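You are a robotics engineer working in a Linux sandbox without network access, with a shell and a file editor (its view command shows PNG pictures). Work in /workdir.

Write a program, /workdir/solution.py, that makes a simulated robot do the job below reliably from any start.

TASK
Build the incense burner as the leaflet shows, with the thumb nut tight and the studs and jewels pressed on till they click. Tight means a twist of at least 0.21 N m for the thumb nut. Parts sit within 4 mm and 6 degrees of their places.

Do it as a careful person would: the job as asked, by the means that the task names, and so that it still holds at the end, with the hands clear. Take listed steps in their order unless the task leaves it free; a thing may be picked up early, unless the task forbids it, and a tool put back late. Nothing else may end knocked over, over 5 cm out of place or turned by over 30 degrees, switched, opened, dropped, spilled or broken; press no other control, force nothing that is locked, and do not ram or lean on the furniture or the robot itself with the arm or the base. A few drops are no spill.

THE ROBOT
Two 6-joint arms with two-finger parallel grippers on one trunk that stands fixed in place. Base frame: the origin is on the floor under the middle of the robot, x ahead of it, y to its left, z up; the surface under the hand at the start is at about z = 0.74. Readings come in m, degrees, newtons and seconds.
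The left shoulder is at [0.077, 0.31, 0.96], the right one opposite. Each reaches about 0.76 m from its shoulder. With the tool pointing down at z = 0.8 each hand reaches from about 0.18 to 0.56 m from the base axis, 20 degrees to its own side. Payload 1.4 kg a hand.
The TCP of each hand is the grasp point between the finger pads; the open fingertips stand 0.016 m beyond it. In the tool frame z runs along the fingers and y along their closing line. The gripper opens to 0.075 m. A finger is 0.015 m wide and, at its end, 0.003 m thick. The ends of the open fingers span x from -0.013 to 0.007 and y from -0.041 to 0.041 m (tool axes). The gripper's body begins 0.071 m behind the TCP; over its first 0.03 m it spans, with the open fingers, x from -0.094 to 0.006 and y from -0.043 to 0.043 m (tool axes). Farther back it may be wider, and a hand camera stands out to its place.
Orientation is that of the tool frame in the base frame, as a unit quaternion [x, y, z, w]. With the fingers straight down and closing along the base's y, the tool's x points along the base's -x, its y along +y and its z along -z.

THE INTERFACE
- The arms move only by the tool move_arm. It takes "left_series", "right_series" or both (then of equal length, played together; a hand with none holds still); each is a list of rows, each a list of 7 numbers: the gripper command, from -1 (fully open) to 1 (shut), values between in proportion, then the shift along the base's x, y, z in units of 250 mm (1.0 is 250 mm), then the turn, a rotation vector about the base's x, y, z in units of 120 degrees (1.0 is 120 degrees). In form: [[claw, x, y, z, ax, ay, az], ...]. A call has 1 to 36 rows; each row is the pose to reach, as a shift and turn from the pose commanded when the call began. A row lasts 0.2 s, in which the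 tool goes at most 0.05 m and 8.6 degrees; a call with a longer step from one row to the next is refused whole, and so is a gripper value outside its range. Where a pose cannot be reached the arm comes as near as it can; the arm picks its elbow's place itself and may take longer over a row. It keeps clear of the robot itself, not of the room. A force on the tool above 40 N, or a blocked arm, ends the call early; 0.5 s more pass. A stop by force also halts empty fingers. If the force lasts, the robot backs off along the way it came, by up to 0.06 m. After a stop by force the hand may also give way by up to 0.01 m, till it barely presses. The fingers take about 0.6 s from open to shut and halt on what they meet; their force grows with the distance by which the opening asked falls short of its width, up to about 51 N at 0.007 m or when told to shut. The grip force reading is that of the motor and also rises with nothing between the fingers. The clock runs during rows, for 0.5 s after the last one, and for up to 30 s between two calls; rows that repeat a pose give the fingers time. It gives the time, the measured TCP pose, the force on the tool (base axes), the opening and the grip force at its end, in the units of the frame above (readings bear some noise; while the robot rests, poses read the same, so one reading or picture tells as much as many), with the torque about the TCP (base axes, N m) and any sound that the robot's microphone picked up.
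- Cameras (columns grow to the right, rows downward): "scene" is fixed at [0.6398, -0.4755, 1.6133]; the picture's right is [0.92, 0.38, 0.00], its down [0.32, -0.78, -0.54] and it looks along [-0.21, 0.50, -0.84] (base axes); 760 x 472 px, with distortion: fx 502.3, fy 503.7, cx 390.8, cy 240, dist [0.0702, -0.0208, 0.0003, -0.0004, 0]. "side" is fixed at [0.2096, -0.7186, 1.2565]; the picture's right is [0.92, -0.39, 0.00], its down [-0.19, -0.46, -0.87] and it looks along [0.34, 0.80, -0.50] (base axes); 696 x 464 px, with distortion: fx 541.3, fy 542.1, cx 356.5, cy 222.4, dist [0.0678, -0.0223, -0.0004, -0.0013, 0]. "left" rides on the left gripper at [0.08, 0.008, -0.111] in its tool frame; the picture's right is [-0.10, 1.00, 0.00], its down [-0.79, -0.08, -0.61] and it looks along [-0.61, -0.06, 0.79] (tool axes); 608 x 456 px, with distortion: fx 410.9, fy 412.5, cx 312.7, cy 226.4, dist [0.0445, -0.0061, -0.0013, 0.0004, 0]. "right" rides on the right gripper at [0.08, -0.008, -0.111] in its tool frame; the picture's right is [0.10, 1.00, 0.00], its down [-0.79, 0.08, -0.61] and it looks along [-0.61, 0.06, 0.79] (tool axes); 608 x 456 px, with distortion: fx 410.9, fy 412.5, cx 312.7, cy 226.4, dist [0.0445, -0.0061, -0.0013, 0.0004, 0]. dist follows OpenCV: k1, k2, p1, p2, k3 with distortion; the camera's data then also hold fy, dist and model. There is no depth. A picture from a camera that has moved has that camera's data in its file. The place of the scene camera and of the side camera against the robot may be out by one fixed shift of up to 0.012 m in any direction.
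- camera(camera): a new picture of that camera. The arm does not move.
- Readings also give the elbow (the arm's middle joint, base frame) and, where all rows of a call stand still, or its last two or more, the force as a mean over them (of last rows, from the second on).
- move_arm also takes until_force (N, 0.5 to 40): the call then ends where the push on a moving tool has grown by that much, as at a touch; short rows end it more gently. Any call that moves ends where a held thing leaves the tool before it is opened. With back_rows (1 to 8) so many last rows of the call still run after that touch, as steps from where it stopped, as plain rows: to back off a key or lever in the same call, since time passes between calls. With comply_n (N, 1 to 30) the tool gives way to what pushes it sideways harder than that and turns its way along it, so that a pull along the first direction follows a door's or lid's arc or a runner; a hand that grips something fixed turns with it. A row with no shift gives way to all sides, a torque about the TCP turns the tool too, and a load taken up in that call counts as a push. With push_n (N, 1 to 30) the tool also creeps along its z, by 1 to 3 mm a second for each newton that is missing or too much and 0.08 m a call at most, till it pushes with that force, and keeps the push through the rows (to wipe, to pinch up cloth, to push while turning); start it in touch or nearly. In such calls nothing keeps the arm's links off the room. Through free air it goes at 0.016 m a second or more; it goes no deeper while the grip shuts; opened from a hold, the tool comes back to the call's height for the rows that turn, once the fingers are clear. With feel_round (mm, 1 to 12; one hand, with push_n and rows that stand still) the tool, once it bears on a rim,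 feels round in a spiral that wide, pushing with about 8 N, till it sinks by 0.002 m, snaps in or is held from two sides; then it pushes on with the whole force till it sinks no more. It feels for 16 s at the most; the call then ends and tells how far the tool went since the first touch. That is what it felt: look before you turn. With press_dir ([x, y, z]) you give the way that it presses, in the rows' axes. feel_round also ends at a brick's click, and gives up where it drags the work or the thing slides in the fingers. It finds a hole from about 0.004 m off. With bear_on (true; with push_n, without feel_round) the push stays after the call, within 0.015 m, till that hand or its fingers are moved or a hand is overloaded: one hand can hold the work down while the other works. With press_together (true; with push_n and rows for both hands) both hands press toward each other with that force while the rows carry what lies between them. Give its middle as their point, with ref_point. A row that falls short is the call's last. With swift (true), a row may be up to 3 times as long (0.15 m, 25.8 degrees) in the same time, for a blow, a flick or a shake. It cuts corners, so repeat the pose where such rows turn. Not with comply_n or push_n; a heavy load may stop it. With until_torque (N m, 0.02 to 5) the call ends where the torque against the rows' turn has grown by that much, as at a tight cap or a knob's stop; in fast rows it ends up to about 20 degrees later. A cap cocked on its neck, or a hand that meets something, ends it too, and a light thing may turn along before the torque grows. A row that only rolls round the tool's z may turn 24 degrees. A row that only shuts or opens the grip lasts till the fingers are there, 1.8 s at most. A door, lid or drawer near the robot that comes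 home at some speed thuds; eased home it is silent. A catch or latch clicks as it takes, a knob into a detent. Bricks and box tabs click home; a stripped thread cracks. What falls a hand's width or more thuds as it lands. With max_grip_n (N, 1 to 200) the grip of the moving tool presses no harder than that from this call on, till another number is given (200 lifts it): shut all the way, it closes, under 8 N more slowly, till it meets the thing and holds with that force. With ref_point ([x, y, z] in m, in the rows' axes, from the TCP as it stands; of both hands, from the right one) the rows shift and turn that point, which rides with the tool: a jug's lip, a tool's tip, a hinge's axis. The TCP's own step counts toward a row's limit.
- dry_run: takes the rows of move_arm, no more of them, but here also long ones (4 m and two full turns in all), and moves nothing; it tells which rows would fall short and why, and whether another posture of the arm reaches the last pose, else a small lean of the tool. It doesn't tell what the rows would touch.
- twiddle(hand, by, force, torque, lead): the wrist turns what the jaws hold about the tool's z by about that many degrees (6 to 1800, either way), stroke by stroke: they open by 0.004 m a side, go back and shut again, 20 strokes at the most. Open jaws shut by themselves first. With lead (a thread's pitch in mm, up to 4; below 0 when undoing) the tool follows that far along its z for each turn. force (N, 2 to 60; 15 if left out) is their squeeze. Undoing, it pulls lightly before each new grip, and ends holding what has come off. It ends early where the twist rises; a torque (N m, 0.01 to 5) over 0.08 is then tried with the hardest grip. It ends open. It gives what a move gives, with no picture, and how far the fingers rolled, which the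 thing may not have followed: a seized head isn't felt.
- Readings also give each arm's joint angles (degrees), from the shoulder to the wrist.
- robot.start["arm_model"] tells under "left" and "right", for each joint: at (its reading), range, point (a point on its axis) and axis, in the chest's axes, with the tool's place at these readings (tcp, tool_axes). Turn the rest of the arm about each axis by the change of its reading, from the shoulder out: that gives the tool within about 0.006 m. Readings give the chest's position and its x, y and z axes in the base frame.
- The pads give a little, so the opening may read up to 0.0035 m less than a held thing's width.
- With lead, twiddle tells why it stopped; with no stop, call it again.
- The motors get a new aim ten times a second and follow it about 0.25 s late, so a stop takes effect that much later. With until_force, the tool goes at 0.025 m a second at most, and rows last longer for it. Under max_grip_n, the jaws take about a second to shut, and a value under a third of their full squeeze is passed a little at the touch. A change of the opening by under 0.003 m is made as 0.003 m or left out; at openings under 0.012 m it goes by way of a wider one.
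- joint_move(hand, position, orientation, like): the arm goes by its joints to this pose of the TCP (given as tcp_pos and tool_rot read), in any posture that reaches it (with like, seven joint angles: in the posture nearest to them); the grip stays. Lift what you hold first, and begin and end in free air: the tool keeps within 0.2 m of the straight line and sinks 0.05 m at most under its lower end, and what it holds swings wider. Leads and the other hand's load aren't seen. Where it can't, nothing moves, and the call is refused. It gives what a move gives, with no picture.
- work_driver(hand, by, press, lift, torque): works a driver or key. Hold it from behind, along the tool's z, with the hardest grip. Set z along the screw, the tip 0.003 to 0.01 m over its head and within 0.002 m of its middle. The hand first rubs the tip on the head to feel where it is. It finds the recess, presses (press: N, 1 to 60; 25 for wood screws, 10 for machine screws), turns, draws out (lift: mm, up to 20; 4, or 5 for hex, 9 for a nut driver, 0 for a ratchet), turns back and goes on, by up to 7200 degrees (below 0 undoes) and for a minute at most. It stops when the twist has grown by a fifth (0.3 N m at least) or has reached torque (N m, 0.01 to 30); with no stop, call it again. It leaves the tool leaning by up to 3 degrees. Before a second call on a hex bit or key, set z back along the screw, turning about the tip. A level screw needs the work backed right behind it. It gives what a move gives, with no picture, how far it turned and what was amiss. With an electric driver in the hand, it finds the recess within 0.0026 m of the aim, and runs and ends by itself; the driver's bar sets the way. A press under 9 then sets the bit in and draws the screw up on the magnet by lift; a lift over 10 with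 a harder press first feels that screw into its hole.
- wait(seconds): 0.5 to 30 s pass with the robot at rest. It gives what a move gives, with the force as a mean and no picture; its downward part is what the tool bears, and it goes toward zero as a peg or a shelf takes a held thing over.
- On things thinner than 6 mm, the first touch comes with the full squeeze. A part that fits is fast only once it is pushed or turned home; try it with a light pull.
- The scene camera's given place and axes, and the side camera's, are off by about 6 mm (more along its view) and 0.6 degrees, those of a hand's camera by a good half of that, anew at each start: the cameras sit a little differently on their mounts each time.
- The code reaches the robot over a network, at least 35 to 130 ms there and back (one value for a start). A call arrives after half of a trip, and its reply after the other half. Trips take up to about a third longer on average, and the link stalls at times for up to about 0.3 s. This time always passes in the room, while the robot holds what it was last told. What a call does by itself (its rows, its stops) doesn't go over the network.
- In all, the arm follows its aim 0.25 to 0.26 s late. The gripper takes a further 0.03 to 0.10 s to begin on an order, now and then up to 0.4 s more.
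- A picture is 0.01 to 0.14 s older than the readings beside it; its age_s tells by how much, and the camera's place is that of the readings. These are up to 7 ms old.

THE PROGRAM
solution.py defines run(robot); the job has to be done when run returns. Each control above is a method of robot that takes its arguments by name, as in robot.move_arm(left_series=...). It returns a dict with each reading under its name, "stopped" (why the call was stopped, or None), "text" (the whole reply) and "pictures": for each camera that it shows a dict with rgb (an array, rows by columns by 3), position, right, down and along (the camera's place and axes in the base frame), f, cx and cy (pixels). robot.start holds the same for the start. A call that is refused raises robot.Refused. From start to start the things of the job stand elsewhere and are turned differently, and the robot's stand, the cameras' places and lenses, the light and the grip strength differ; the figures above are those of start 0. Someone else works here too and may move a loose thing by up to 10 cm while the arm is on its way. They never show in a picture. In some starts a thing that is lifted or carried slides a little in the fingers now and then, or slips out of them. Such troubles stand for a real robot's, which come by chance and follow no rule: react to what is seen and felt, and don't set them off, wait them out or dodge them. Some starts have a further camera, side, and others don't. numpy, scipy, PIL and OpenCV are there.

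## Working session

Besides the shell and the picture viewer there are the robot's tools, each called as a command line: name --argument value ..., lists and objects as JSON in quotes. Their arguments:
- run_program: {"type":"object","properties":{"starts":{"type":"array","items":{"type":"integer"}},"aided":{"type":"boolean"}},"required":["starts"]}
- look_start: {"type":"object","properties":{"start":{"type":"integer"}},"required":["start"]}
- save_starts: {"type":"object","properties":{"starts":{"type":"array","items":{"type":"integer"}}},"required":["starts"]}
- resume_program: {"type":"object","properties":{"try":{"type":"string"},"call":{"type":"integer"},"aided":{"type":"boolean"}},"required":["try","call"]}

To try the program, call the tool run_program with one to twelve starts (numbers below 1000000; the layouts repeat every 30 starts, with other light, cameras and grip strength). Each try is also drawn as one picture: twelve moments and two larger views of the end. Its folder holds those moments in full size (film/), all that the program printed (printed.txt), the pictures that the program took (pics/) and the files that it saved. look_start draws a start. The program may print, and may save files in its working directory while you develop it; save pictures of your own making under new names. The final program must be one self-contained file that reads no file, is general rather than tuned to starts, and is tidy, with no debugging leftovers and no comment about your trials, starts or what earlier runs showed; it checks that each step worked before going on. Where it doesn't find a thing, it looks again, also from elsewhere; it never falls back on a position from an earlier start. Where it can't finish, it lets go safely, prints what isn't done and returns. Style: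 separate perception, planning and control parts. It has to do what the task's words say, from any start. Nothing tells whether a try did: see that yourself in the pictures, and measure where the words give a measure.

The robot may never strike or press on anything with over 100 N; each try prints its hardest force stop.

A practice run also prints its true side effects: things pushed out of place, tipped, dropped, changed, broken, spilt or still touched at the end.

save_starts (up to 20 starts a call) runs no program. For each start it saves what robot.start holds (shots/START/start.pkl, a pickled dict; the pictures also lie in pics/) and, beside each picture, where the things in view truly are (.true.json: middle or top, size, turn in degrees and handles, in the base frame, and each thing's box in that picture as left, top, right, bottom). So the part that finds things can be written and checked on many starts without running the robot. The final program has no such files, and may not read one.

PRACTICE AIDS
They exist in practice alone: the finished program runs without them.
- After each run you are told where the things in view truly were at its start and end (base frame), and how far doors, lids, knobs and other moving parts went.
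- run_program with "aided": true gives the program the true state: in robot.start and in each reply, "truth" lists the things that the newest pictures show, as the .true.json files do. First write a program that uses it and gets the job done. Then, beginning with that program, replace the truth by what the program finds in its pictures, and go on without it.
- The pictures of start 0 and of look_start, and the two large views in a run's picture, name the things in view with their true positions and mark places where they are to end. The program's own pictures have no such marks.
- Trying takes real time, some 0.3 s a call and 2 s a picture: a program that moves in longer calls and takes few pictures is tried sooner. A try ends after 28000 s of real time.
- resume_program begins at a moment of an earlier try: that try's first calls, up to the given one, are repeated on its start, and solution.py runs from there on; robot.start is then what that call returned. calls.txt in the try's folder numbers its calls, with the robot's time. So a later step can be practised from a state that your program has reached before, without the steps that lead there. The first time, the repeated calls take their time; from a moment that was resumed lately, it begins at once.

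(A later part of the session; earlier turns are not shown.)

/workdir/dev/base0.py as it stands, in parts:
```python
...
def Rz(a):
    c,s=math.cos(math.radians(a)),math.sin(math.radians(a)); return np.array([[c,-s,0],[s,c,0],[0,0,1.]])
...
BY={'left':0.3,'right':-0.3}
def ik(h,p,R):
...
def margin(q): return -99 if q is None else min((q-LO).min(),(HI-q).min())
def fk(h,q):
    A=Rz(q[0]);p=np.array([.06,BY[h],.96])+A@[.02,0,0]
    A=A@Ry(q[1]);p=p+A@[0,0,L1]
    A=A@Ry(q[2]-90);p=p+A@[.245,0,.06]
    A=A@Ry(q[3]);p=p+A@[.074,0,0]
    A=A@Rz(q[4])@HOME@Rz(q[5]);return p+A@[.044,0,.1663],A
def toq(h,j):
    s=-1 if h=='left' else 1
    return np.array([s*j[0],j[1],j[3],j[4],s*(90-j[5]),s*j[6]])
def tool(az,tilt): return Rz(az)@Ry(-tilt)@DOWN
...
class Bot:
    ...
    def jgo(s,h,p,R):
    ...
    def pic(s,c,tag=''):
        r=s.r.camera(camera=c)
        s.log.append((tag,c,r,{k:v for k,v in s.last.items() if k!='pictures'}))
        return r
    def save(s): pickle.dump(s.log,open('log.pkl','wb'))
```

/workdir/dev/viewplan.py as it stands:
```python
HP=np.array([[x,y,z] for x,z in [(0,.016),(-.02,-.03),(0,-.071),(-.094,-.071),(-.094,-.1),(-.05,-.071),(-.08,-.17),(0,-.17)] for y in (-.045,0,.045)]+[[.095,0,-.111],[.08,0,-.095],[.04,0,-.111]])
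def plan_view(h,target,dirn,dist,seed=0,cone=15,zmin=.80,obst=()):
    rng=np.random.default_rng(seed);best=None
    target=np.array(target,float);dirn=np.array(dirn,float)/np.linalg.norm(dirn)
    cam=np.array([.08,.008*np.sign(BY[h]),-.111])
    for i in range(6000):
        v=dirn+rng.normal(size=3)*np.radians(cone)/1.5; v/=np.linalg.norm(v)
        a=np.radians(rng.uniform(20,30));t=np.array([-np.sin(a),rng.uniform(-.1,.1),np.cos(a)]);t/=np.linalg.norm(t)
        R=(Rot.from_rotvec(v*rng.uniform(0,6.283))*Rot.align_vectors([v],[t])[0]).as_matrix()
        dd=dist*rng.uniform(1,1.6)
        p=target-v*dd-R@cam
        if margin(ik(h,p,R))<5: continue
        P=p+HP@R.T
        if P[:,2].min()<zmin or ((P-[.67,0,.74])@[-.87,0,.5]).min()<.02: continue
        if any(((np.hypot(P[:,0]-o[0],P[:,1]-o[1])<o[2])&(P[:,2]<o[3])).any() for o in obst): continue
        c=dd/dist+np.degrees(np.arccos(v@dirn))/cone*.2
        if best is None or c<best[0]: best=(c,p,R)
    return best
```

```bash
cd /workdir; cat runs/005*/out.txt | grep -v '^left_\|^right_'
```

```text
right err [ 1.5 -0.5  2.8] [ 0.3  -0.19 -0.48] None [-1.3, -2.1, -0.2] [35.0, 42.0, 0.0, 77.9, 54.9, 89.9, 0.2]
wait 2.8 [ 1.5 -0.5  2.9] [ 0.3 -0.2 -0.5] [-1.1, -0.6, -0.1] 0.0749 
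wait 3.9 [ 1.5 -0.5  2.9] [ 0.3 -0.2 -0.5] [-1.2, -0.2, -0.3] 0.0749 
wait 4.9 [ 1.5 -0.5  2.9] [ 0.3 -0.2 -0.5] [-1.3, -0.7, 0.4] 0.0749 
zero 5.9 [ 1.5 -0.5  2.9] [ 0.3 -0.2 -0.5] [-0.5, -0.9, 0.1] 0.0749 
zero 6.8 [ 1.5 -0.5  2.9] [ 0.3 -0.2 -0.5] [-0.7, -1.5, -0.1] 0.0749 
zero 7.8 [ 1.5 -0.5  2.9] [ 0.3 -0.2 -0.5] [-1.7, -1.0, -0.3] 0.0749 
ax2 1.0 8.6 [ 1.5 -0.5  2.9] [ 0.3 -0.2 -0.5] [-0.8, -1.0, 0.5] 0.0749 
ax2 2.0 9.3 [ 1.3 -0.8  2.7] [ 0.2 -0.1 -0.5] [0.2, -0.7, 0.7] 0.0749 
ax2 3.0 10.1 [ 1.3 -0.8  2.7] [ 0.2 -0.1 -0.5] [-0.5, -0.9, 0.1] 0.0749 
ax2 4.0 10.9 [ 1.  -1.1  3.5] [ 0.1 -0.  -0.4] [-0.4, -0.4, -0.4] 0.0749 
ax2 3.0 11.7 [ 0.8 -0.8  3.5] [ 0.1 -0.  -0.4] [-0.9, -1.0, 0.1] 0.0749 
ax2 2.0 12.4 [ 1.3 -0.8  3.4] [ 0.2 -0.1 -0.4] [0.9, 0.3, 0.0] 0.0749 
ax2 1.0 13.2 [ 0.7 -0.2  2.4] [ 0.3 -0.1 -0.3] [0.6, 0.9, 1.2] 0.0749 
ax2 0.0 14.0 [0.8 0.  1.7] [ 0.3 -0.2 -0.3] [-1.9, -0.5, 0.8] 0.0749 
ax2 0.3 14.7 [ 1.  -0.3  1.8] [ 0.3 -0.2 -0.3] [0.5, -0.3, 0.1] 0.0749 
ax2 0.6 15.5 [ 1.1 -0.5  2.1] [ 0.3 -0.2 -0.4] [3.5, 2.6, -0.5] 0.0749 
ax2 0.9 16.4 [0.8 0.  1.9] [ 0.3 -0.2 -0.3] [0.1, 0.7, 0.2] 0.0749 
ax2 0.6 17.1 [0.8 0.  1.9] [ 0.3 -0.2 -0.3] [-0.7, -0.1, 0.4] 0.0749 
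ax2 0.3 17.9 [1.1 0.1 1.5] [ 0.3 -0.2 -0.3] [0.8, 1.2, 0.7] 0.0749 
ax2 -0.0 18.7 [1.2 0.  1.6] [ 0.3 -0.3 -0.4] [-0.2, 0.4, 0.5] 0.0749 
ax0 1.0 19.4 [ 1.2 -0.2  1.2] [ 0.3 -0.2 -0.4] [-1.5, -0.5, 0.3] 0.0749 
ax0 2.0 20.2 [ 1.2 -0.1  1.3] [ 0.3 -0.2 -0.4] [-2.0, -0.5, -0.7] 0.0749 
ax0 3.0 20.9 [2.2 0.2 1.5] [ 0.3 -0.2 -0.4] [-1.8, -0.7, -0.2] 0.0749 
ax0 4.0 21.7 [3.4 0.3 1.8] [ 0.3 -0.2 -0.3] [-2.5, -1.2, 0.4] 0.0749 
ax0 3.0 22.5 [3.2 0.7 1.5] [ 0.3 -0.3 -0.4] [0.1, 0.8, -0.4] 0.0749 
ax0 2.0 23.3 [ 1.7 -0.2  0. ] [ 0.2 -0.1 -0.4] [0.7, 0.7, 0.6] 0.0749 
ax0 1.0 24.1 [ 0.9 -0.6 -0.5] [ 0.1  0.1 -0.2] [1.1, 1.0, 0.2] 0.0749 
ax0 0.0 24.9 [-0.2 -0.7 -2. ] [-0.1  0.2 -0.3] [1.0, 0.6, -0.1] 0.0749 
ax0 0.3 25.6 [-0.1 -1.1 -2.1] [-0.1  0.2 -0.3] [-0.9, 0.5, -0.1] 0.0749 
ax0 0.6 26.4 [-0.1 -1.1 -2. ] [-0.1  0.2 -0.3] [0.3, 0.0, -0.4] 0.0749 
ax0 0.9 27.1 [-0.1 -1.1 -2. ] [-0.1  0.2 -0.3] [-1.0, -0.5, 0.3] 0.0749 
ax0 0.6 27.9 [-0.1 -1.1 -2. ] [-0.1  0.2 -0.3] [0.5, 0.1, 0.3] 0.0749 
ax0 0.3 28.7 [-0.1 -1.1 -2. ] [-0.1  0.2 -0.3] [-0.5, 0.3, 0.5] 0.0749 
ax0 -0.0 29.4 [-0.1 -1.1 -2. ] [-0.1  0.2 -0.3] [0.1, 0.3, 0.0] 0.0749 
ax1 1.0 30.2 [-0.7 -0.3 -2. ] [-0.1  0.2 -0.3] [-0.4, -0.3, -0.7] 0.0749 
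ax1 2.0 30.9 [ 0.5  1.3 -0.4] [ 0.1 -0.  -0.3] [-1.0, -0.3, -0.3] 0.0749 
ax1 3.0 31.7 [-0.4  2.3 -0.4] [ 0.1 -0.  -0.3] [0.1, -0.2, -0.6] 0.0749 
ax1 4.0 32.5 [0.3 2.7 0.6] [ 0.1 -0.1 -0.2] [-1.6, -1.5, 0.4] 0.0749 
ax1 3.0 33.2 [0.5 2.5 0.6] [ 0.1 -0.1 -0.2] [0.3, -0.5, 0.9] 0.0749 
ax1 2.0 34.0 [0.3 2.7 0.8] [ 0.1 -0.1 -0.1] [5.1, 3.3, -0.6] 0.0749 
ax1 1.0 34.7 [ 0.1  1.2 -0.9] [ 0.1  0.1 -0.3] [1.6, 1.3, 0.1] 0.0749 
ax1 0.0 35.5 [ 0.3  0.9 -0.9] [ 0.1  0.1 -0.3] [1.0, 0.2, 0.0] 0.0749 
ax1 0.3 36.2 [ 0.3  0.9 -0.9] [ 0.1  0.1 -0.3] [1.1, 0.3, -0.3] 0.0749 
ax1 0.6 37.0 [ 0.3  0.9 -0.9] [ 0.1  0.1 -0.3] [0.5, 1.1, -0.6] 0.0749 
ax1 0.9 37.8 [ 0.3  0.9 -0.9] [ 0.1  0.1 -0.3] [0.3, 0.8, -1.0] 0.0749 
ax1 0.6 38.5 [-1.   0.5 -1.8] [-0.1  0.2 -0.3] [0.5, 1.0, 0.7] 0.0749 
ax1 0.3 39.3 [-0.7  0.  -1.9] [-0.1  0.2 -0.3] [-0.2, 0.1, -1.6] 0.0749 
ax1 -0.0 40.0 [-0.7  0.  -1.9] [-0.1  0.2 -0.3] [-0.5, 0.0, 0.1] 0.0749 
up 41.4 [-0.8 -0.5 26.5] [-0.1  0.4 -0.3] [1.1, 1.9, -0.9] 0.0749 
dn 42.8 [1.4 1.2 2.4] [ 0.3 -0.2 -0.2] [-1.3, -0.3, 1.1] 0.0749 
up 44.1 [-0.9  0.  26.2] [-0.1  0.3 -0.3] [-1.8, -0.8, 0.4] 0.0749 
dn 45.5 [0.5 0.7 2.1] [ 0.3 -0.3 -0.2] [0.0, 0.8, 0.4] 0.0749 
up 46.9 [-1.  -0.3 26.3] [-0.1  0.3 -0.3] [0.0, -0.6, -0.8] 0.0749 
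dn 48.2 [0.7 0.1 2.9] [ 0.4 -0.4 -0.3] [3.6, 3.7, -0.2] 0.0749 
dn70 49.4 [ -0.4  -1.  -69.7] [ 0.2 -0.2 -0.1] [0.8, 0.6, 0.4] 0.0 
dn73 50.6 [  0.   -0.5 -71. ] [ 0.2 -0.3 -0.1] [-1.0, 0.8, 1.0] 0.0 
dn76 51.8 [ -0.7  -0.8 -75. ] [ 0.  -0.2 -0.2] [-0.6, -0.3, 0.2] 0.0 
dn79 52.9 [  0.   -0.2 -76.5] [ 0.1 -0.3 -0.1] [-0.3, -0.1, 1.2] 0.0 
dn82 54.1 [  0.3  -0.8 -80.6] [ 0.1 -0.3 -0.1] [-0.4, -0.6, 0.0] 0.0 
dn85 55.2 [  0.4  -0.2 -82.6] [ 0.1 -0.3 -0.1] [-0.4, 0.1, -0.1] 0.0 
dn88 56.4 [  0.6   0.1 -83.5] [ 0.1 -0.3 -0.1] [-1.2, -1.7, 2.1] 0.0 
dn91 57.6 [  0.6   0.2 -83.7] [ 0.1 -0.3 -0.1] [-0.2, -0.4, 3.0] 0.0 
dn94 58.7 [  0.7   0.1 -83.9] [ 0.1 -0.3 -0.1] [-1.1, -1.8, 4.4] 0.0 
dn97 59.9 [  0.8   0.1 -84. ] [ 0.1 -0.3 -0.1] [-1.0, -0.6, 5.5] 0.0 
dn100 61.1 [  0.7   0.3 -84.1] [ 0.1 -0.3 -0.1] [-1.3, -1.0, 6.6] 0.0 
dn103 62.2 [  0.7   0.3 -84.3] [ 0.1 -0.3 -0.1] [-1.4, -1.2, 7.2] 0.0 
dn106 63.4 [  0.7   0.3 -84.5] [ 0.1 -0.3 -0.1] [-1.9, -1.0, 8.6] 0.0 
wait 65.0 [  0.7   0.3 -84.5] [ 0.1 -0.3 -0.1] [-1.9, -0.2, 9.1] 0.0 
wait 66.6 [  0.7   0.3 -84.5] [ 0.1 -0.3 -0.1] [-1.1, -1.5, 8.8] 0.0 
wait 68.1 [  0.7   0.3 -84.5] [ 0.1 -0.3 -0.1] [-1.0, -1.9, 9.3] 0.0 
zero 69.1 [  0.7   0.3 -84.5] [ 0.1 -0.3 -0.1] [-2.1, -2.2, 9.1] 0.0 
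up40 70.1 [ -4.4  -3.3 -71.6] [-0.6  0.7 -0.2] [1.1, 0.4, -2.2] 0.0 
touch3 71.0 [ -4.7  -2.6 -72. ] [-0.6  0.7 -0.1] [0.8, -0.1, 0.2] 0.0 stopped in row 2 (right hand): the force on the tool changed by as much as was asked; the commanded pose now lies on the row's line, as far along as the tool got
t: 71.0
up20 72.0 [ -6.3  -3.3 -56.1] [-1.   1.2  0.1] [0.0, 0.7, 0.4] 0.0 
touch6 74.7 [ -4.4  -2.8 -83.3] [-0.6  0.6 -0.2] [-0.9, -0.1, 0.1] 0.0 stopped in row 11 (right hand): the force on the tool changed by as much as was asked; the commanded pose now lies on the row's line, as far along as the tool got
push25 77.5 [ -3.5  -2.8 -86.6] [-1.3  1.7 -0.1] [-4.3, -1.9, 20.6] 0.0 
t: 77.5
up20 78.5 [ -3.5  -2.4 -85.3] [-1.3  1.7 -0.1] [0.3, 0.1, 13.3] 0.0 
claw -1.0 79.8 [ 14.2 -28.3 -81.1] [-5.8 -1.5 -0.5] [2.4, -6.8, 13.9] 0.0742 
claw -0.5 80.8 [  9.9 -21.1 -82.6] [-5.  -1.1  0.5] [-0.2, -5.7, 12.3] 0.0557 
claw 0.0 81.8 [  5.5 -14.7 -84. ] [-3.1  0.2  0.6] [1.5, -3.7, 13.5] 0.0371 
claw 0.3 82.7 [  2.3 -10.8 -84.7] [-2.9  0.2  0.8] [-1.1, -2.8, 12.1] 0.0259 
claw 0.5 83.5 [  0.6  -8.  -84.8] [-2.1  0.8  0.4] [-0.9, -1.6, 11.3] 0.0186 
claw 0.7 84.5 [ -0.9  -5.8 -85.1] [-1.8  0.9  0.5] [-1.3, -1.7, 12.5] 0.0115 
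claw 0.8 85.4 [ -2.   -4.7 -85.2] [-1.6  1.1  0.5] [-2.1, -1.3, 12.7] 0.007 
claw 0.9 86.4 [ -2.7  -3.7 -85.2] [-1.3  1.4  0.3] [-2.0, -0.4, 11.8] 0.0029 
```

```bash
cd /workdir
cat > dev/ortho.py <<'E'
import pickle,cv2,numpy as np
def proj(p,P):
    X=(P-p['position'])@np.array([p['right'],p['down'],p['along']]).T
    x,y=X[...,0]/X[...,2],X[...,1]/X[...,2];r=x*x+y*y;k=p['dist'];f=1+k[0]*r+k[1]*r*r
    return (p['f']*x*f+p['cx']).astype('f'),(p['fy']*y*f+p['cy']).astype('f')
ims=[]
X,Y=np.meshgrid(np.arange(1.05,0.1,-.005),np.arange(.85,-.75,-.005),indexing='ij')
for s in range(30):
    p=pickle.load(open(f'shots/{s}/start.pkl','rb'))['pictures']['scene']
    im=cv2.remap(p['rgb'],*proj(p,np.dstack([X,Y,X*0+.74])),1)[...,::-1].copy()
    for x in (.3,.7): cv2.line(im,(0,int((1.05-x)/.005)),(20,int((1.05-x)/.005)),(0,255,255))
    for y in (-.5,0,.5): cv2.circle(im,(int((.85-y)/.005),150),2,(0,255,255),-1)
    cv2.putText(im,str(s),(2,14),0,.5,(0,255,255));ims.append(im)
cv2.imwrite('dev/v.png',np.vstack([np.hstack(ims[i:i+5]) for i in range(0,30,5)]))
E
python3 dev/ortho.py
```

```text
(no output)
```

View /workdir/dev/v.png

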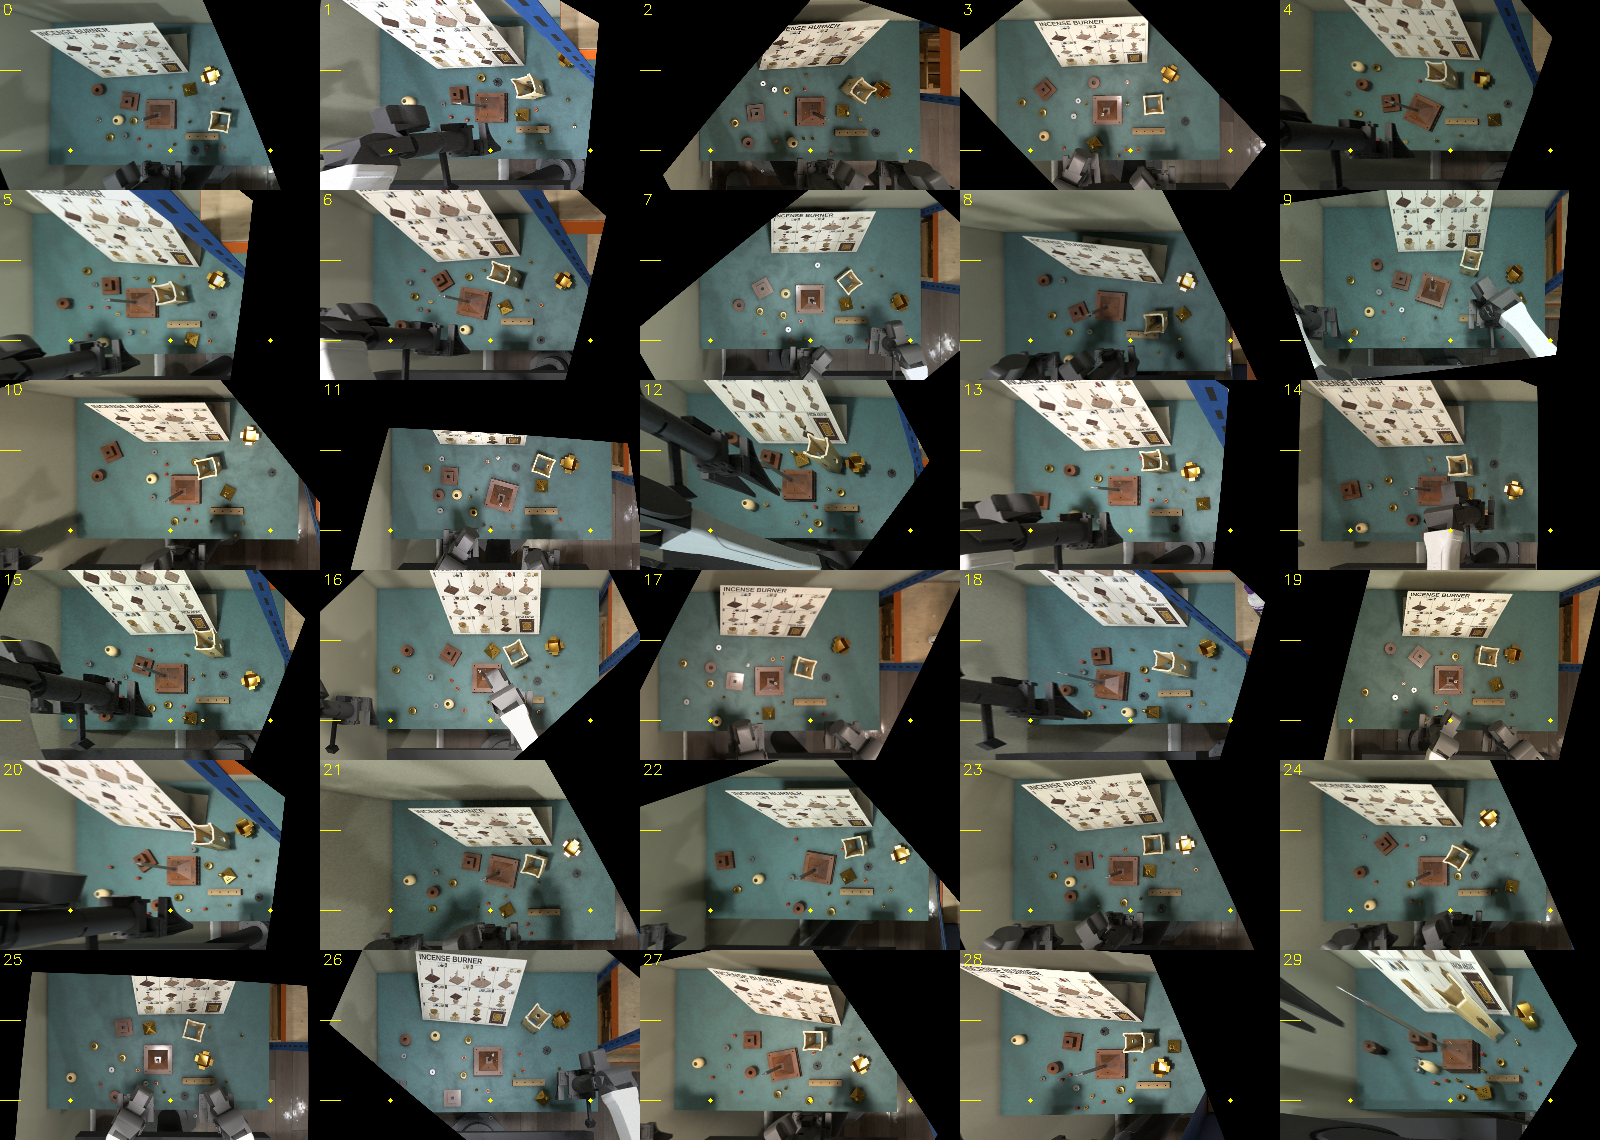

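```bash
cd /workdir
cat > dev/e4.py <<'E'
def run(robot):
    import sys
    sys.stdout=open('out.txt','w',buffering=1)
    b=Bot(robot)
    foot=np.array([t for t in b.truth if t['name']=='burner foot'][0]['centre'])
    def pol(h,r,a,z,t=0):
        a=a*np.sign(-BY[h]);return np.array([.06,BY[h],z])+Rz(a)@[r,0,0],tool(a,t)
    for h in BY:
        b.claw[h]=.97;b.jgo(h,*pol(h,.16,-5,.98))
    b.pic('scene','survey');b.pic('side','survey')
    rng=np.random.default_rng(int(abs(robot.start['left_tcp_pos'][0])*1e4))
    def free(h,q):
        p,R=fk(h,q);P=p+HP@R.T
        return P[:,2].min()>.86 and P[:,0].max()<.68 and P[:,1].max()<.43 and not ((np.hypot(*(P-foot)[:,:2].T)<.07)&(P[:,2]<.94)).any()
    for h in BY:
        for i,(r,a,z) in enumerate([(.16,-5,.98),(.36,0,.97),(.36,35,.97),(.22,55,.98)]):
            if i: b.jgo(h,*pol(h,r,a,z))
            b.pic(h,'survey')
        home=ik(h,*pol(h,.22,55,.98));cam=np.array([.08,.008*np.sign(BY[h]),-.111])
        for k in range(7):
            q0=toq(h,b.last[h+'_joint angles'])
            for it in range(20000):
                v=rng.normal(size=3);v[2]=-abs(v[2]);v/=np.linalg.norm(v)
                a=np.radians(rng.uniform(24,30));t=np.array([-np.sin(a),0,np.cos(a)])
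                R=(Rot.from_rotvec(v*rng.uniform(0,6.283))*Rot.align_vectors([v],[t])[0]).as_matrix()
                p=foot-[0,0,.05]-v*rng.uniform(.22,.3)-R@cam
                q=ik(h,p,R)
                if margin(q)<5 or R[2,2]>-.6 or abs(R[2,1])>.5: continue
                if abs(q[5]-[0,60,105,30,-40,-100,0][k])>15+it/200: continue
                if all(free(h,q0+(q-q0)*u) and free(h,home+(q-home)*u) for u in np.linspace(1,0.05,20)): break
            else: continue
            b.claw[h]=[-1,-1,-1,0,-.5,-1,.5][k]
            b.jgo(h,p,R);b.pic(h,'foot')
        b.jgo(h,*pol(h,.22,55,.98));b.jgo(h,*pol(h,.16,-5,.98))
    pickle.dump(b.truth,open('truth.pkl','wb'))
    b.save()
E
cat dev/base0.py dev/viewplan.py dev/e4.py > solution.py
```

```text
(no output)
```

run_program --starts '[0,1,3,7,9,17,21,44]' --aided true

```text
start 0: the program ran to its end; ended at 57 s after 46 calls; force stops 0; side effects: none; picture: runs/006_start0/film.png
truly, at the start (base frame, m): burner foot middle [0.5, 0.018, 0.822], turned -90.0 degrees; brass band middle [0.386, 0.267, 0.745], turned -54.0 degrees; turned bead middle [0.473, 0.218, 0.756], turned 84.0 degrees; brass band middle [0.468, 0.153, 0.745], turned -20.0 degrees; flared neck middle [0.617, 0.318, 0.752], turned -56.0 degrees; square capital middle [0.562, 0.174, 0.753], turned -98.0 degrees; thick washer middle [0.47, 0.327, 0.743], turned -98.0 degrees; burner body middle [0.483, -0.287, 0.79], turned 172.0 degrees; brass liner middle [0.687, -0.225, 0.758], turned -71.0 degrees; iron grate middle [0.323, -0.145, 0.75], turned -74.0 degrees; pierced lid middle [0.621, -0.117, 0.766], turned 13.0 degrees; thumb nut middle [0.395, 0.191, 0.747], turned -48.0 degrees; brass corner stud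 middle [0.463, -0.119, 0.749], turned -60.0 degrees; red jewel middle [0.344, 0.075, 0.746], turned 11.0 degrees; brass corner stud middle [0.629, -0.023, 0.749], turned 75.0 degrees; red jewel middle [0.339, -0.205, 0.746], turned -173.0 degrees
truly, at the end (base frame, m): burner foot middle [0.5, 0.018, 0.822], turned -90.0 degrees; brass band middle [0.386, 0.267, 0.745], turned -54.0 degrees; turned bead middle [0.473, 0.218, 0.756], turned 84.0 degrees; brass band middle [0.468, 0.153, 0.745], turned -20.0 degrees; flared neck middle [0.617, 0.318, 0.752], turned -56.0 degrees; square capital middle [0.562, 0.174, 0.753], turned -98.0 degrees; thick washer middle [0.47, 0.327, 0.743], turned -98.0 degrees; burner body middle [0.483, -0.287, 0.79], turned 172.0 degrees; brass liner middle [0.687, -0.225, 0.758], turned -71.0 degrees; iron grate middle [0.323, -0.145, 0.75], turned -74.0 degrees; pierced lid middle [0.621, -0.117, 0.766], turned 13.0 degrees; thumb nut middle [0.395, 0.191, 0.747], turned -48.0 degrees; brass corner stud middle [0.463, -0.119, 0.749], turned -60.0 degrees; red jewel middle [0.344, 0.075, 0.746], turned 11.0 degrees; brass corner stud middle [0.629, -0.023, 0.749], turned 75.0 degrees; red jewel middle [0.339, -0.205, 0.746], turned -173.0 degrees

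start 1: the program ran to its end; ended at 57 s after 44 calls; force stops 0; side effects: none; picture: runs/006_start1/film.png
truly, at the start (base frame, m): burner foot middle [0.5, -0.032, 0.822], turned -90.0 degrees; brass band middle [0.386, 0.093, 0.745], turned 18.0 degrees; turned bead middle [0.527, 0.353, 0.756], turned -29.0 degrees; brass band middle [0.645, 0.02, 0.745], turned -134.0 degrees; flared neck middle [0.359, 0.167, 0.752], turned 165.0 degrees; square capital middle [0.56, 0.126, 0.753], turned -173.0 degrees; thick washer middle [0.515, 0.209, 0.743], turned -56.0 degrees; burner body middle [0.583, -0.25, 0.79], turned -73.0 degrees; brass liner middle [0.734, -0.405, 0.758], turned 56.0 degrees; iron grate middle [0.625, -0.055, 0.75], turned 143.0 degrees; pierced lid middle [0.465, -0.18, 0.766], turned -91.0 degrees; thumb nut middle [0.377, 0.241, 0.747], turned -164.0 degrees; brass corner stud middle [0.333, -0.264, 0.749], turned -131.0 degrees; red jewel middle [0.61, -0.142, 0.746], turned -90.0 degrees; brass corner stud middle [0.409, -0.431, 0.749], turned 20.0 degrees; red jewel middle [0.454, 0.167, 0.746], turned -175.0 degrees
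truly, at the end (base frame, m): burner foot middle [0.5, -0.032, 0.822], turned -90.0 degrees; brass band middle [0.386, 0.093, 0.745], turned 18.0 degrees; turned bead middle [0.527, 0.353, 0.756], turned -29.0 degrees; brass band middle [0.645, 0.02, 0.745], turned -134.0 degrees; flared neck middle [0.359, 0.167, 0.752], turned 165.0 degrees; square capital middle [0.56, 0.126, 0.753], turned -173.0 degrees; thick washer middle [0.515, 0.209, 0.743], turned -56.0 degrees; burner body middle [0.583, -0.25, 0.79], turned -73.0 degrees; brass liner middle [0.734, -0.405, 0.758], turned 56.0 degrees; iron grate middle [0.625, -0.055, 0.75], turned 143.0 degrees; pierced lid middle [0.465, -0.18, 0.766], turned -91.0 degrees; thumb nut middle [0.377, 0.241, 0.747], turned -164.0 degrees; brass corner stud middle [0.333, -0.264, 0.749], turned -131.0 degrees; red jewel middle [0.61, -0.142, 0.746], turned -90.0 degrees; brass corner stud middle [0.409, -0.431, 0.749], turned 20.0 degrees; red jewel middle [0.454, 0.167, 0.746], turned -175.0 degrees

start 3: the program ran to its end; ended at 60 s after 50 calls; force stops 0; side effects: none; picture: runs/006_start3/film.png
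truly, at the start (base frame, m): burner foot middle [0.5, 0.118, 0.822], turned -90.0 degrees; brass band middle [0.49, 0.438, 0.745], turned -45.0 degrees; turned bead middle [0.377, 0.427, 0.756], turned -5.0 degrees; brass band middle [0.541, 0.54, 0.745], turned -16.0 degrees; flared neck middle [0.634, 0.181, 0.752], turned 125.0 degrees; square capital middle [0.604, 0.424, 0.753], turned -49.0 degrees; thick washer middle [0.546, 0.263, 0.743], turned 166.0 degrees; burner body middle [0.534, -0.1, 0.79], turned -86.0 degrees; brass liner middle [0.672, -0.185, 0.758], turned -32.0 degrees; iron grate middle [0.439, -0.264, 0.75], turned -84.0 degrees; pierced lid middle [0.333, 0.186, 0.766], turned 35.0 degrees; thumb nut middle [0.471, 0.283, 0.747], turned -162.0 degrees; brass corner stud middle [0.534, 0.222, 0.749], turned 149.0 degrees; red jewel middle [0.303, 0.028, 0.746], turned 99.0 degrees; brass corner stud middle [0.53, 0.02, 0.749], turned 2.0 degrees; red jewel middle [0.303, -0.031, 0.746], turned -12.0 degrees
truly, at the end (base frame, m): burner foot middle [0.5, 0.118, 0.822], turned -90.0 degrees; brass band middle [0.49, 0.438, 0.745], turned -45.0 degrees; turned bead middle [0.377, 0.427, 0.756], turned -5.0 degrees; brass band middle [0.541, 0.54, 0.745], turned -16.0 degrees; flared neck middle [0.634, 0.181, 0.752], turned 125.0 degrees; square capital middle [0.604, 0.424, 0.753], turned -49.0 degrees; thick washer middle [0.546, 0.263, 0.743], turned 166.0 degrees; burner body middle [0.534, -0.1, 0.79], turned -86.0 degrees; brass liner middle [0.672, -0.185, 0.758], turned -32.0 degrees; iron grate middle [0.439, -0.264, 0.75], turned -84.0 degrees; pierced lid middle [0.333, 0.186, 0.766], turned 35.0 degrees; thumb nut middle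 [0.471, 0.283, 0.747], turned -162.0 degrees; brass corner stud middle [0.534, 0.222, 0.749], turned 149.0 degrees; red jewel middle [0.303, 0.028, 0.746], turned 99.0 degrees; brass corner stud middle [0.53, 0.02, 0.749], turned 2.0 degrees; red jewel middle [0.303, -0.031, 0.746], turned -12.0 degrees

start 7: the program ran to its end; ended at 67 s after 50 calls; force stops 0; side effects: none; picture: runs/006_start7/film.png
truly, at the start (base frame, m): burner foot middle [0.5, 0.018, 0.822], turned -90.0 degrees; brass band middle [0.441, 0.268, 0.745], turned -133.0 degrees; turned bead middle [0.53, 0.139, 0.756], turned 32.0 degrees; brass band middle [0.421, 0.15, 0.745], turned 145.0 degrees; flared neck middle [0.473, 0.369, 0.752], turned 53.0 degrees; square capital middle [0.555, 0.253, 0.753], turned -62.0 degrees; thick washer middle [0.668, -0.02, 0.743], turned -11.0 degrees; burner body middle [0.589, -0.153, 0.79], turned 39.0 degrees; brass liner middle [0.485, -0.413, 0.758], turned 26.0 degrees; iron grate middle [0.298, -0.175, 0.75], turned 103.0 degrees; pierced lid middle [0.475, -0.158, 0.766], turned -166.0 degrees; thumb nut middle [0.351, 0.127, 0.747], turned -65.0 degrees; brass corner stud middle [0.612, -0.338, 0.749], turned 106.0 degrees; red jewel middle [0.329, 0.245, 0.746], turned 113.0 degrees; brass corner stud middle [0.459, -0.244, 0.749], turned 149.0 degrees; red jewel middle [0.391, 0.064, 0.746], turned -79.0 degrees
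truly, at the end (base frame, m): burner foot middle [0.5, 0.018, 0.822], turned -90.0 degrees; brass band middle [0.441, 0.268, 0.745], turned -133.0 degrees; turned bead middle [0.53, 0.139, 0.756], turned 32.0 degrees; brass band middle [0.421, 0.15, 0.745], turned 145.0 degrees; flared neck middle [0.473, 0.369, 0.752], turned 53.0 degrees; square capital middle [0.555, 0.253, 0.753], turned -62.0 degrees; thick washer middle [0.668, -0.02, 0.743], turned -11.0 degrees; burner body middle [0.589, -0.153, 0.79], turned 39.0 degrees; brass liner middle [0.485, -0.413, 0.758], turned 26.0 degrees; iron grate middle [0.298, -0.175, 0.75], turned 103.0 degrees; pierced lid middle [0.475, -0.158, 0.766], turned -166.0 degrees; thumb nut middle [0.351, 0.127, 0.747], turned -65.0 degrees; brass corner stud middle [0.612, -0.338, 0.749], turned 106.0 degrees; red jewel middle [0.329, 0.245, 0.746], turned 113.0 degrees; brass corner stud middle [0.459, -0.244, 0.749], turned 149.0 degrees; red jewel middle [0.391, 0.064, 0.746], turned -79.0 degrees

start 9: the program ran to its end; ended at 62 s after 50 calls; force stops 0; side effects: none; picture: runs/006_start9/film.png
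truly, at the start (base frame, m): burner foot middle [0.532, 0.075, 0.822], turned 72.0 degrees; brass band middle [0.328, 0.464, 0.745], turned -146.0 degrees; turned bead middle [0.425, 0.387, 0.756], turned -173.0 degrees; brass band middle [0.584, 0.482, 0.745], turned 14.0 degrees; flared neck middle [0.656, 0.347, 0.752], turned 65.0 degrees; square capital middle [0.582, 0.231, 0.753], turned -105.0 degrees; thick washer middle [0.439, 0.231, 0.743], turned 123.0 degrees; burner body middle [0.643, -0.101, 0.79], turned -105.0 degrees; brass liner middle [0.605, -0.319, 0.758], turned -39.0 degrees; iron grate middle [0.479, -0.246, 0.75], turned 95.0 degrees; pierced lid middle [0.487, -0.345, 0.766], turned -153.0 degrees; thumb nut middle [0.524, 0.341, 0.747], turned 148.0 degrees; brass corner stud middle [0.488, -0.039, 0.749], turned 180.0 degrees; red jewel middle [0.429, 0.321, 0.746], turned 170.0 degrees; brass corner stud middle [0.398, 0.066, 0.749], turned -49.0 degrees; red jewel middle [0.295, 0.222, 0.746], turned -143.0 degrees
truly, at the end (base frame, m): burner foot middle [0.532, 0.075, 0.822], turned 72.0 degrees; brass band middle [0.328, 0.464, 0.745], turned -146.0 degrees; turned bead middle [0.425, 0.387, 0.756], turned -173.0 degrees; brass band middle [0.584, 0.482, 0.745], turned 14.0 degrees; flared neck middle [0.656, 0.347, 0.752], turned 65.0 degrees; square capital middle [0.582, 0.231, 0.753], turned -105.0 degrees; thick washer middle [0.439, 0.231, 0.743], turned 123.0 degrees; burner body middle [0.643, -0.101, 0.79], turned -105.0 degrees; brass liner middle [0.605, -0.319, 0.758], turned -39.0 degrees; iron grate middle [0.479, -0.246, 0.75], turned 95.0 degrees; pierced lid middle [0.487, -0.345, 0.766], turned -153.0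 degrees; thumb nut middle [0.524, 0.341, 0.747], turned 148.0 degrees; brass corner stud middle [0.488, -0.039, 0.749], turned 180.0 degrees; red jewel middle [0.429, 0.321, 0.746], turned 170.0 degrees; brass corner stud middle [0.398, 0.066, 0.749], turned -49.0 degrees; red jewel middle [0.295, 0.222, 0.746], turned -143.0 degrees

start 17: the program ran to its end; ended at 62 s after 40 calls; force stops 0; side effects: none; picture: runs/006_start17/film.png
truly, at the start (base frame, m): burner foot middle [0.5, 0.218, 0.822], turned -90.0 degrees; brass band middle [0.49, 0.509, 0.745], turned -76.0 degrees; turned bead middle [0.304, 0.479, 0.756], turned 91.0 degrees; brass band middle [0.59, 0.644, 0.745], turned -79.0 degrees; flared neck middle [0.569, 0.505, 0.752], turned 2.0 degrees; square capital middle [0.5, 0.388, 0.753], turned -98.0 degrees; thick washer middle [0.667, 0.466, 0.743], turned 113.0 degrees; burner body middle [0.565, 0.071, 0.79], turned -104.0 degrees; brass liner middle [0.671, -0.126, 0.758], turned -149.0 degrees; iron grate middle [0.514, -0.068, 0.75], turned 86.0 degrees; pierced lid middle [0.339, 0.221, 0.766], turned 91.0 degrees; thumb nut middle [0.399, 0.626, 0.747], turned -108.0 degrees; brass corner stud middle [0.419, 0.442, 0.749], turned 31.0 degrees; red jewel middle [0.58, 0.321, 0.746], turned 144.0 degrees; brass corner stud middle [0.42, -0.12, 0.749], turned 24.0 degrees; red jewel middle [0.333, -0.055, 0.746], turned 90.0 degrees
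truly, at the end (base frame, m): burner foot middle [0.5, 0.218, 0.822], turned -90.0 degrees; brass band middle [0.49, 0.509, 0.745], turned -76.0 degrees; turned bead middle [0.304, 0.479, 0.756], turned 91.0 degrees; brass band middle [0.59, 0.644, 0.745], turned -79.0 degrees; flared neck middle [0.569, 0.505, 0.752], turned 2.0 degrees; square capital middle [0.5, 0.388, 0.753], turned -98.0 degrees; thick washer middle [0.667, 0.466, 0.743], turned 113.0 degrees; burner body middle [0.565, 0.071, 0.79], turned -104.0 degrees; brass liner middle [0.671, -0.126, 0.758], turned -149.0 degrees; iron grate middle [0.514, -0.068, 0.75], turned 86.0 degrees; pierced lid middle [0.339, 0.221, 0.766], turned 91.0 degrees; thumb nut middle [0.399, 0.626, 0.747], turned -108.0 degrees; brass corner stud middle [0.419, 0.442, 0.749], turned 31.0 degrees; red jewel middle [0.58, 0.321, 0.746], turned 144.0 degrees; brass corner stud middle [0.42, -0.12, 0.749], turned 24.0 degrees; red jewel middle [0.333, -0.055, 0.746], turned 90.0 degrees

start 21: the program ran to its end; ended at 62 s after 42 calls; force stops 0; side effects: none; picture: runs/006_start21/film.png
truly, at the start (base frame, m): burner foot middle [0.495, -0.08, 0.822], turned 78.0 degrees; brass band middle [0.312, 0.266, 0.745], turned -164.0 degrees; turned bead middle [0.457, 0.364, 0.756], turned -170.0 degrees; brass band middle [0.439, 0.166, 0.745], turned -40.0 degrees; flared neck middle [0.4, 0.25, 0.752], turned 95.0 degrees; square capital middle [0.543, 0.074, 0.753], turned -99.0 degrees; thick washer middle [0.635, 0.259, 0.743], turned 169.0 degrees; burner body middle [0.538, -0.261, 0.79], turned -107.0 degrees; brass liner middle [0.608, -0.422, 0.758], turned -37.0 degrees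; iron grate middle [0.48, -0.44, 0.75], turned 66.0 degrees; pierced lid middle [0.303, -0.1, 0.766], turned -151.0 degrees; thumb nut middle [0.492, 0.247, 0.747], turned 172.0 degrees; brass corner stud middle [0.32, 0.04, 0.749], turned 36.0 degrees; red jewel middle [0.335, -0.007, 0.746], turned -84.0 degrees; brass corner stud middle [0.229, -0.11, 0.749], turned -89.0 degrees; red jewel middle [0.187, -0.217, 0.746], turned -83.0 degrees
truly, at the end (base frame, m): burner foot middle [0.495, -0.08, 0.822], turned 78.0 degrees; brass band middle [0.312, 0.266, 0.745], turned -164.0 degrees; turned bead middle [0.457, 0.364, 0.756], turned -170.0 degrees; brass band middle [0.439, 0.166, 0.745], turned -40.0 degrees; flared neck middle [0.4, 0.25, 0.752], turned 95.0 degrees; square capital middle [0.543, 0.074, 0.753], turned -99.0 degrees; thick washer middle [0.635, 0.259, 0.743], turned 169.0 degrees; burner body middle [0.538, -0.261, 0.79], turned -107.0 degrees; brass liner middle [0.608, -0.422, 0.758], turned -37.0 degrees; iron grate middle [0.48, -0.44, 0.75], turned 66.0 degrees; pierced lid middle [0.303, -0.1, 0.766], turned -151.0 degrees; thumb nut middle [0.492, 0.247, 0.747], turned 172.0 degrees; brass corner stud middle [0.32, 0.04, 0.749], turned 36.0 degrees; red jewel middle [0.335, -0.007, 0.746], turned -84.0 degrees; brass corner stud middle [0.229, -0.11, 0.749], turned -89.0 degrees; red jewel middle [0.187, -0.217, 0.746], turned -83.0 degrees

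start 44: the program ran to its end; ended at 64 s after 50 calls; force stops 0; side effects: none; picture: runs/006_start44/film.png
truly, at the start (base frame, m): burner foot middle [0.5, 0.068, 0.822], turned -90.0 degrees; brass band middle [0.549, 0.289, 0.745], turned -155.0 degrees; turned bead middle [0.319, 0.404, 0.756], turned 169.0 degrees; brass band middle [0.417, 0.266, 0.745], turned 1.0 degrees; flared neck middle [0.359, 0.162, 0.752], turned 53.0 degrees; square capital middle [0.499, 0.47, 0.753], turned 12.0 degrees; thick washer middle [0.489, 0.205, 0.743], turned -5.0 degrees; burner body middle [0.608, -0.087, 0.79], turned -84.0 degrees; brass liner middle [0.503, -0.324, 0.758], turned 79.0 degrees; iron grate middle [0.636, -0.22, 0.75], turned -148.0 degrees; pierced lid middle [0.488, -0.092, 0.766], turned -95.0 degrees; thumb nut middle [0.518, 0.378, 0.747], turned 53.0 degrees; brass corner stud middle [0.469, -0.209, 0.749], turned -178.0 degrees; red jewel middle [0.388, -0.015, 0.746], turned -27.0 degrees; brass corner stud middle [0.653, 0.092, 0.749], turned 51.0 degrees; red jewel middle [0.606, 0.073, 0.746], turned -5.0 degrees
truly, at the end (base frame, m): burner foot middle [0.5, 0.068, 0.822], turned -90.0 degrees; brass band middle [0.549, 0.289, 0.745], turned -155.0 degrees; turned bead middle [0.319, 0.404, 0.756], turned 169.0 degrees; brass band middle [0.417, 0.266, 0.745], turned 1.0 degrees; flared neck middle [0.359, 0.162, 0.752], turned 53.0 degrees; square capital middle [0.499, 0.47, 0.753], turned 12.0 degrees; thick washer middle [0.489, 0.205, 0.743], turned -5.0 degrees; burner body middle [0.608, -0.087, 0.79], turned -84.0 degrees; brass liner middle [0.503, -0.324, 0.758], turned 79.0 degrees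; iron grate middle [0.636, -0.22, 0.75], turned -148.0 degrees; pierced lid middle [0.488, -0.092, 0.766], turned -95.0 degrees; thumb nut middle [0.518, 0.378, 0.747], turned 53.0 degrees; brass corner stud middle [0.469, -0.209, 0.749], turned -178.0 degrees; red jewel middle [0.388, -0.015, 0.746], turned -27.0 degrees; brass corner stud middle [0.653, 0.092, 0.749], turned 51.0 degrees; red jewel middle [0.606, 0.073, 0.746], turned -5.0 degrees
```

```bash
cd /workdir; ls -l --time-style=full-iso runs/*/out.txt; df -h . | tail -1; du -sh runs
```

```text
-rw-r--r-- 1 agent agent 7088 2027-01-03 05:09:29.266756078 +0000 runs/005_start0/out.txt
-rw-r--r-- 1 agent agent 2659 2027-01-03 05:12:22.227161785 +0000 runs/006_start0/out.txt
-rw-r--r-- 1 agent agent 2539 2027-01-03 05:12:37.582212014 +0000 runs/006_start1/out.txt
-rw-r--r-- 1 agent agent 2323 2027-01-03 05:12:32.267339661 +0000 runs/006_start17/out.txt
-rw-r--r-- 1 agent agent 2419 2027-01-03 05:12:31.027162107 +0000 runs/006_start21/out.txt
-rw-r--r-- 1 agent agent 2883 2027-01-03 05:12:23.105750027 +0000 runs/006_start3/out.txt
-rw-r--r-- 1 agent agent 2853 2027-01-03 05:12:38.388583526 +0000 runs/006_start44/out.txt
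-rw-r--r-- 1 agent agent 2882 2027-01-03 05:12:40.215255327 +0000 runs/006_start7/out.txt
-rw-r--r-- 1 agent agent 2868 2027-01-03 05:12:39.678376339 +0000 runs/006_start9/out.txt
/dev/vda        252G  1.9G   80G   3% /
322M	runs
```

```bash
cd /workdir
python3 - <<'E'
import pickle,cv2,numpy as np
ims=[]
for s,i in [(0,3),(1,4),(3,5),(7,6),(9,7),(17,2),(21,8),(44,9),(21,3)]:
    log=[l for l in pickle.load(open(f'runs/006_start{s}/log.pkl','rb')) if l[0]=='survey']
    t,c,r,l=log[i];ims.append(r['pictures'][c]['rgb'][:380,:,::-1])
cv2.imwrite('dev/v.png',np.vstack([np.hstack(ims[i:i+3]) for i in (0,3,6)]))
E
```

```text
(no output)
```

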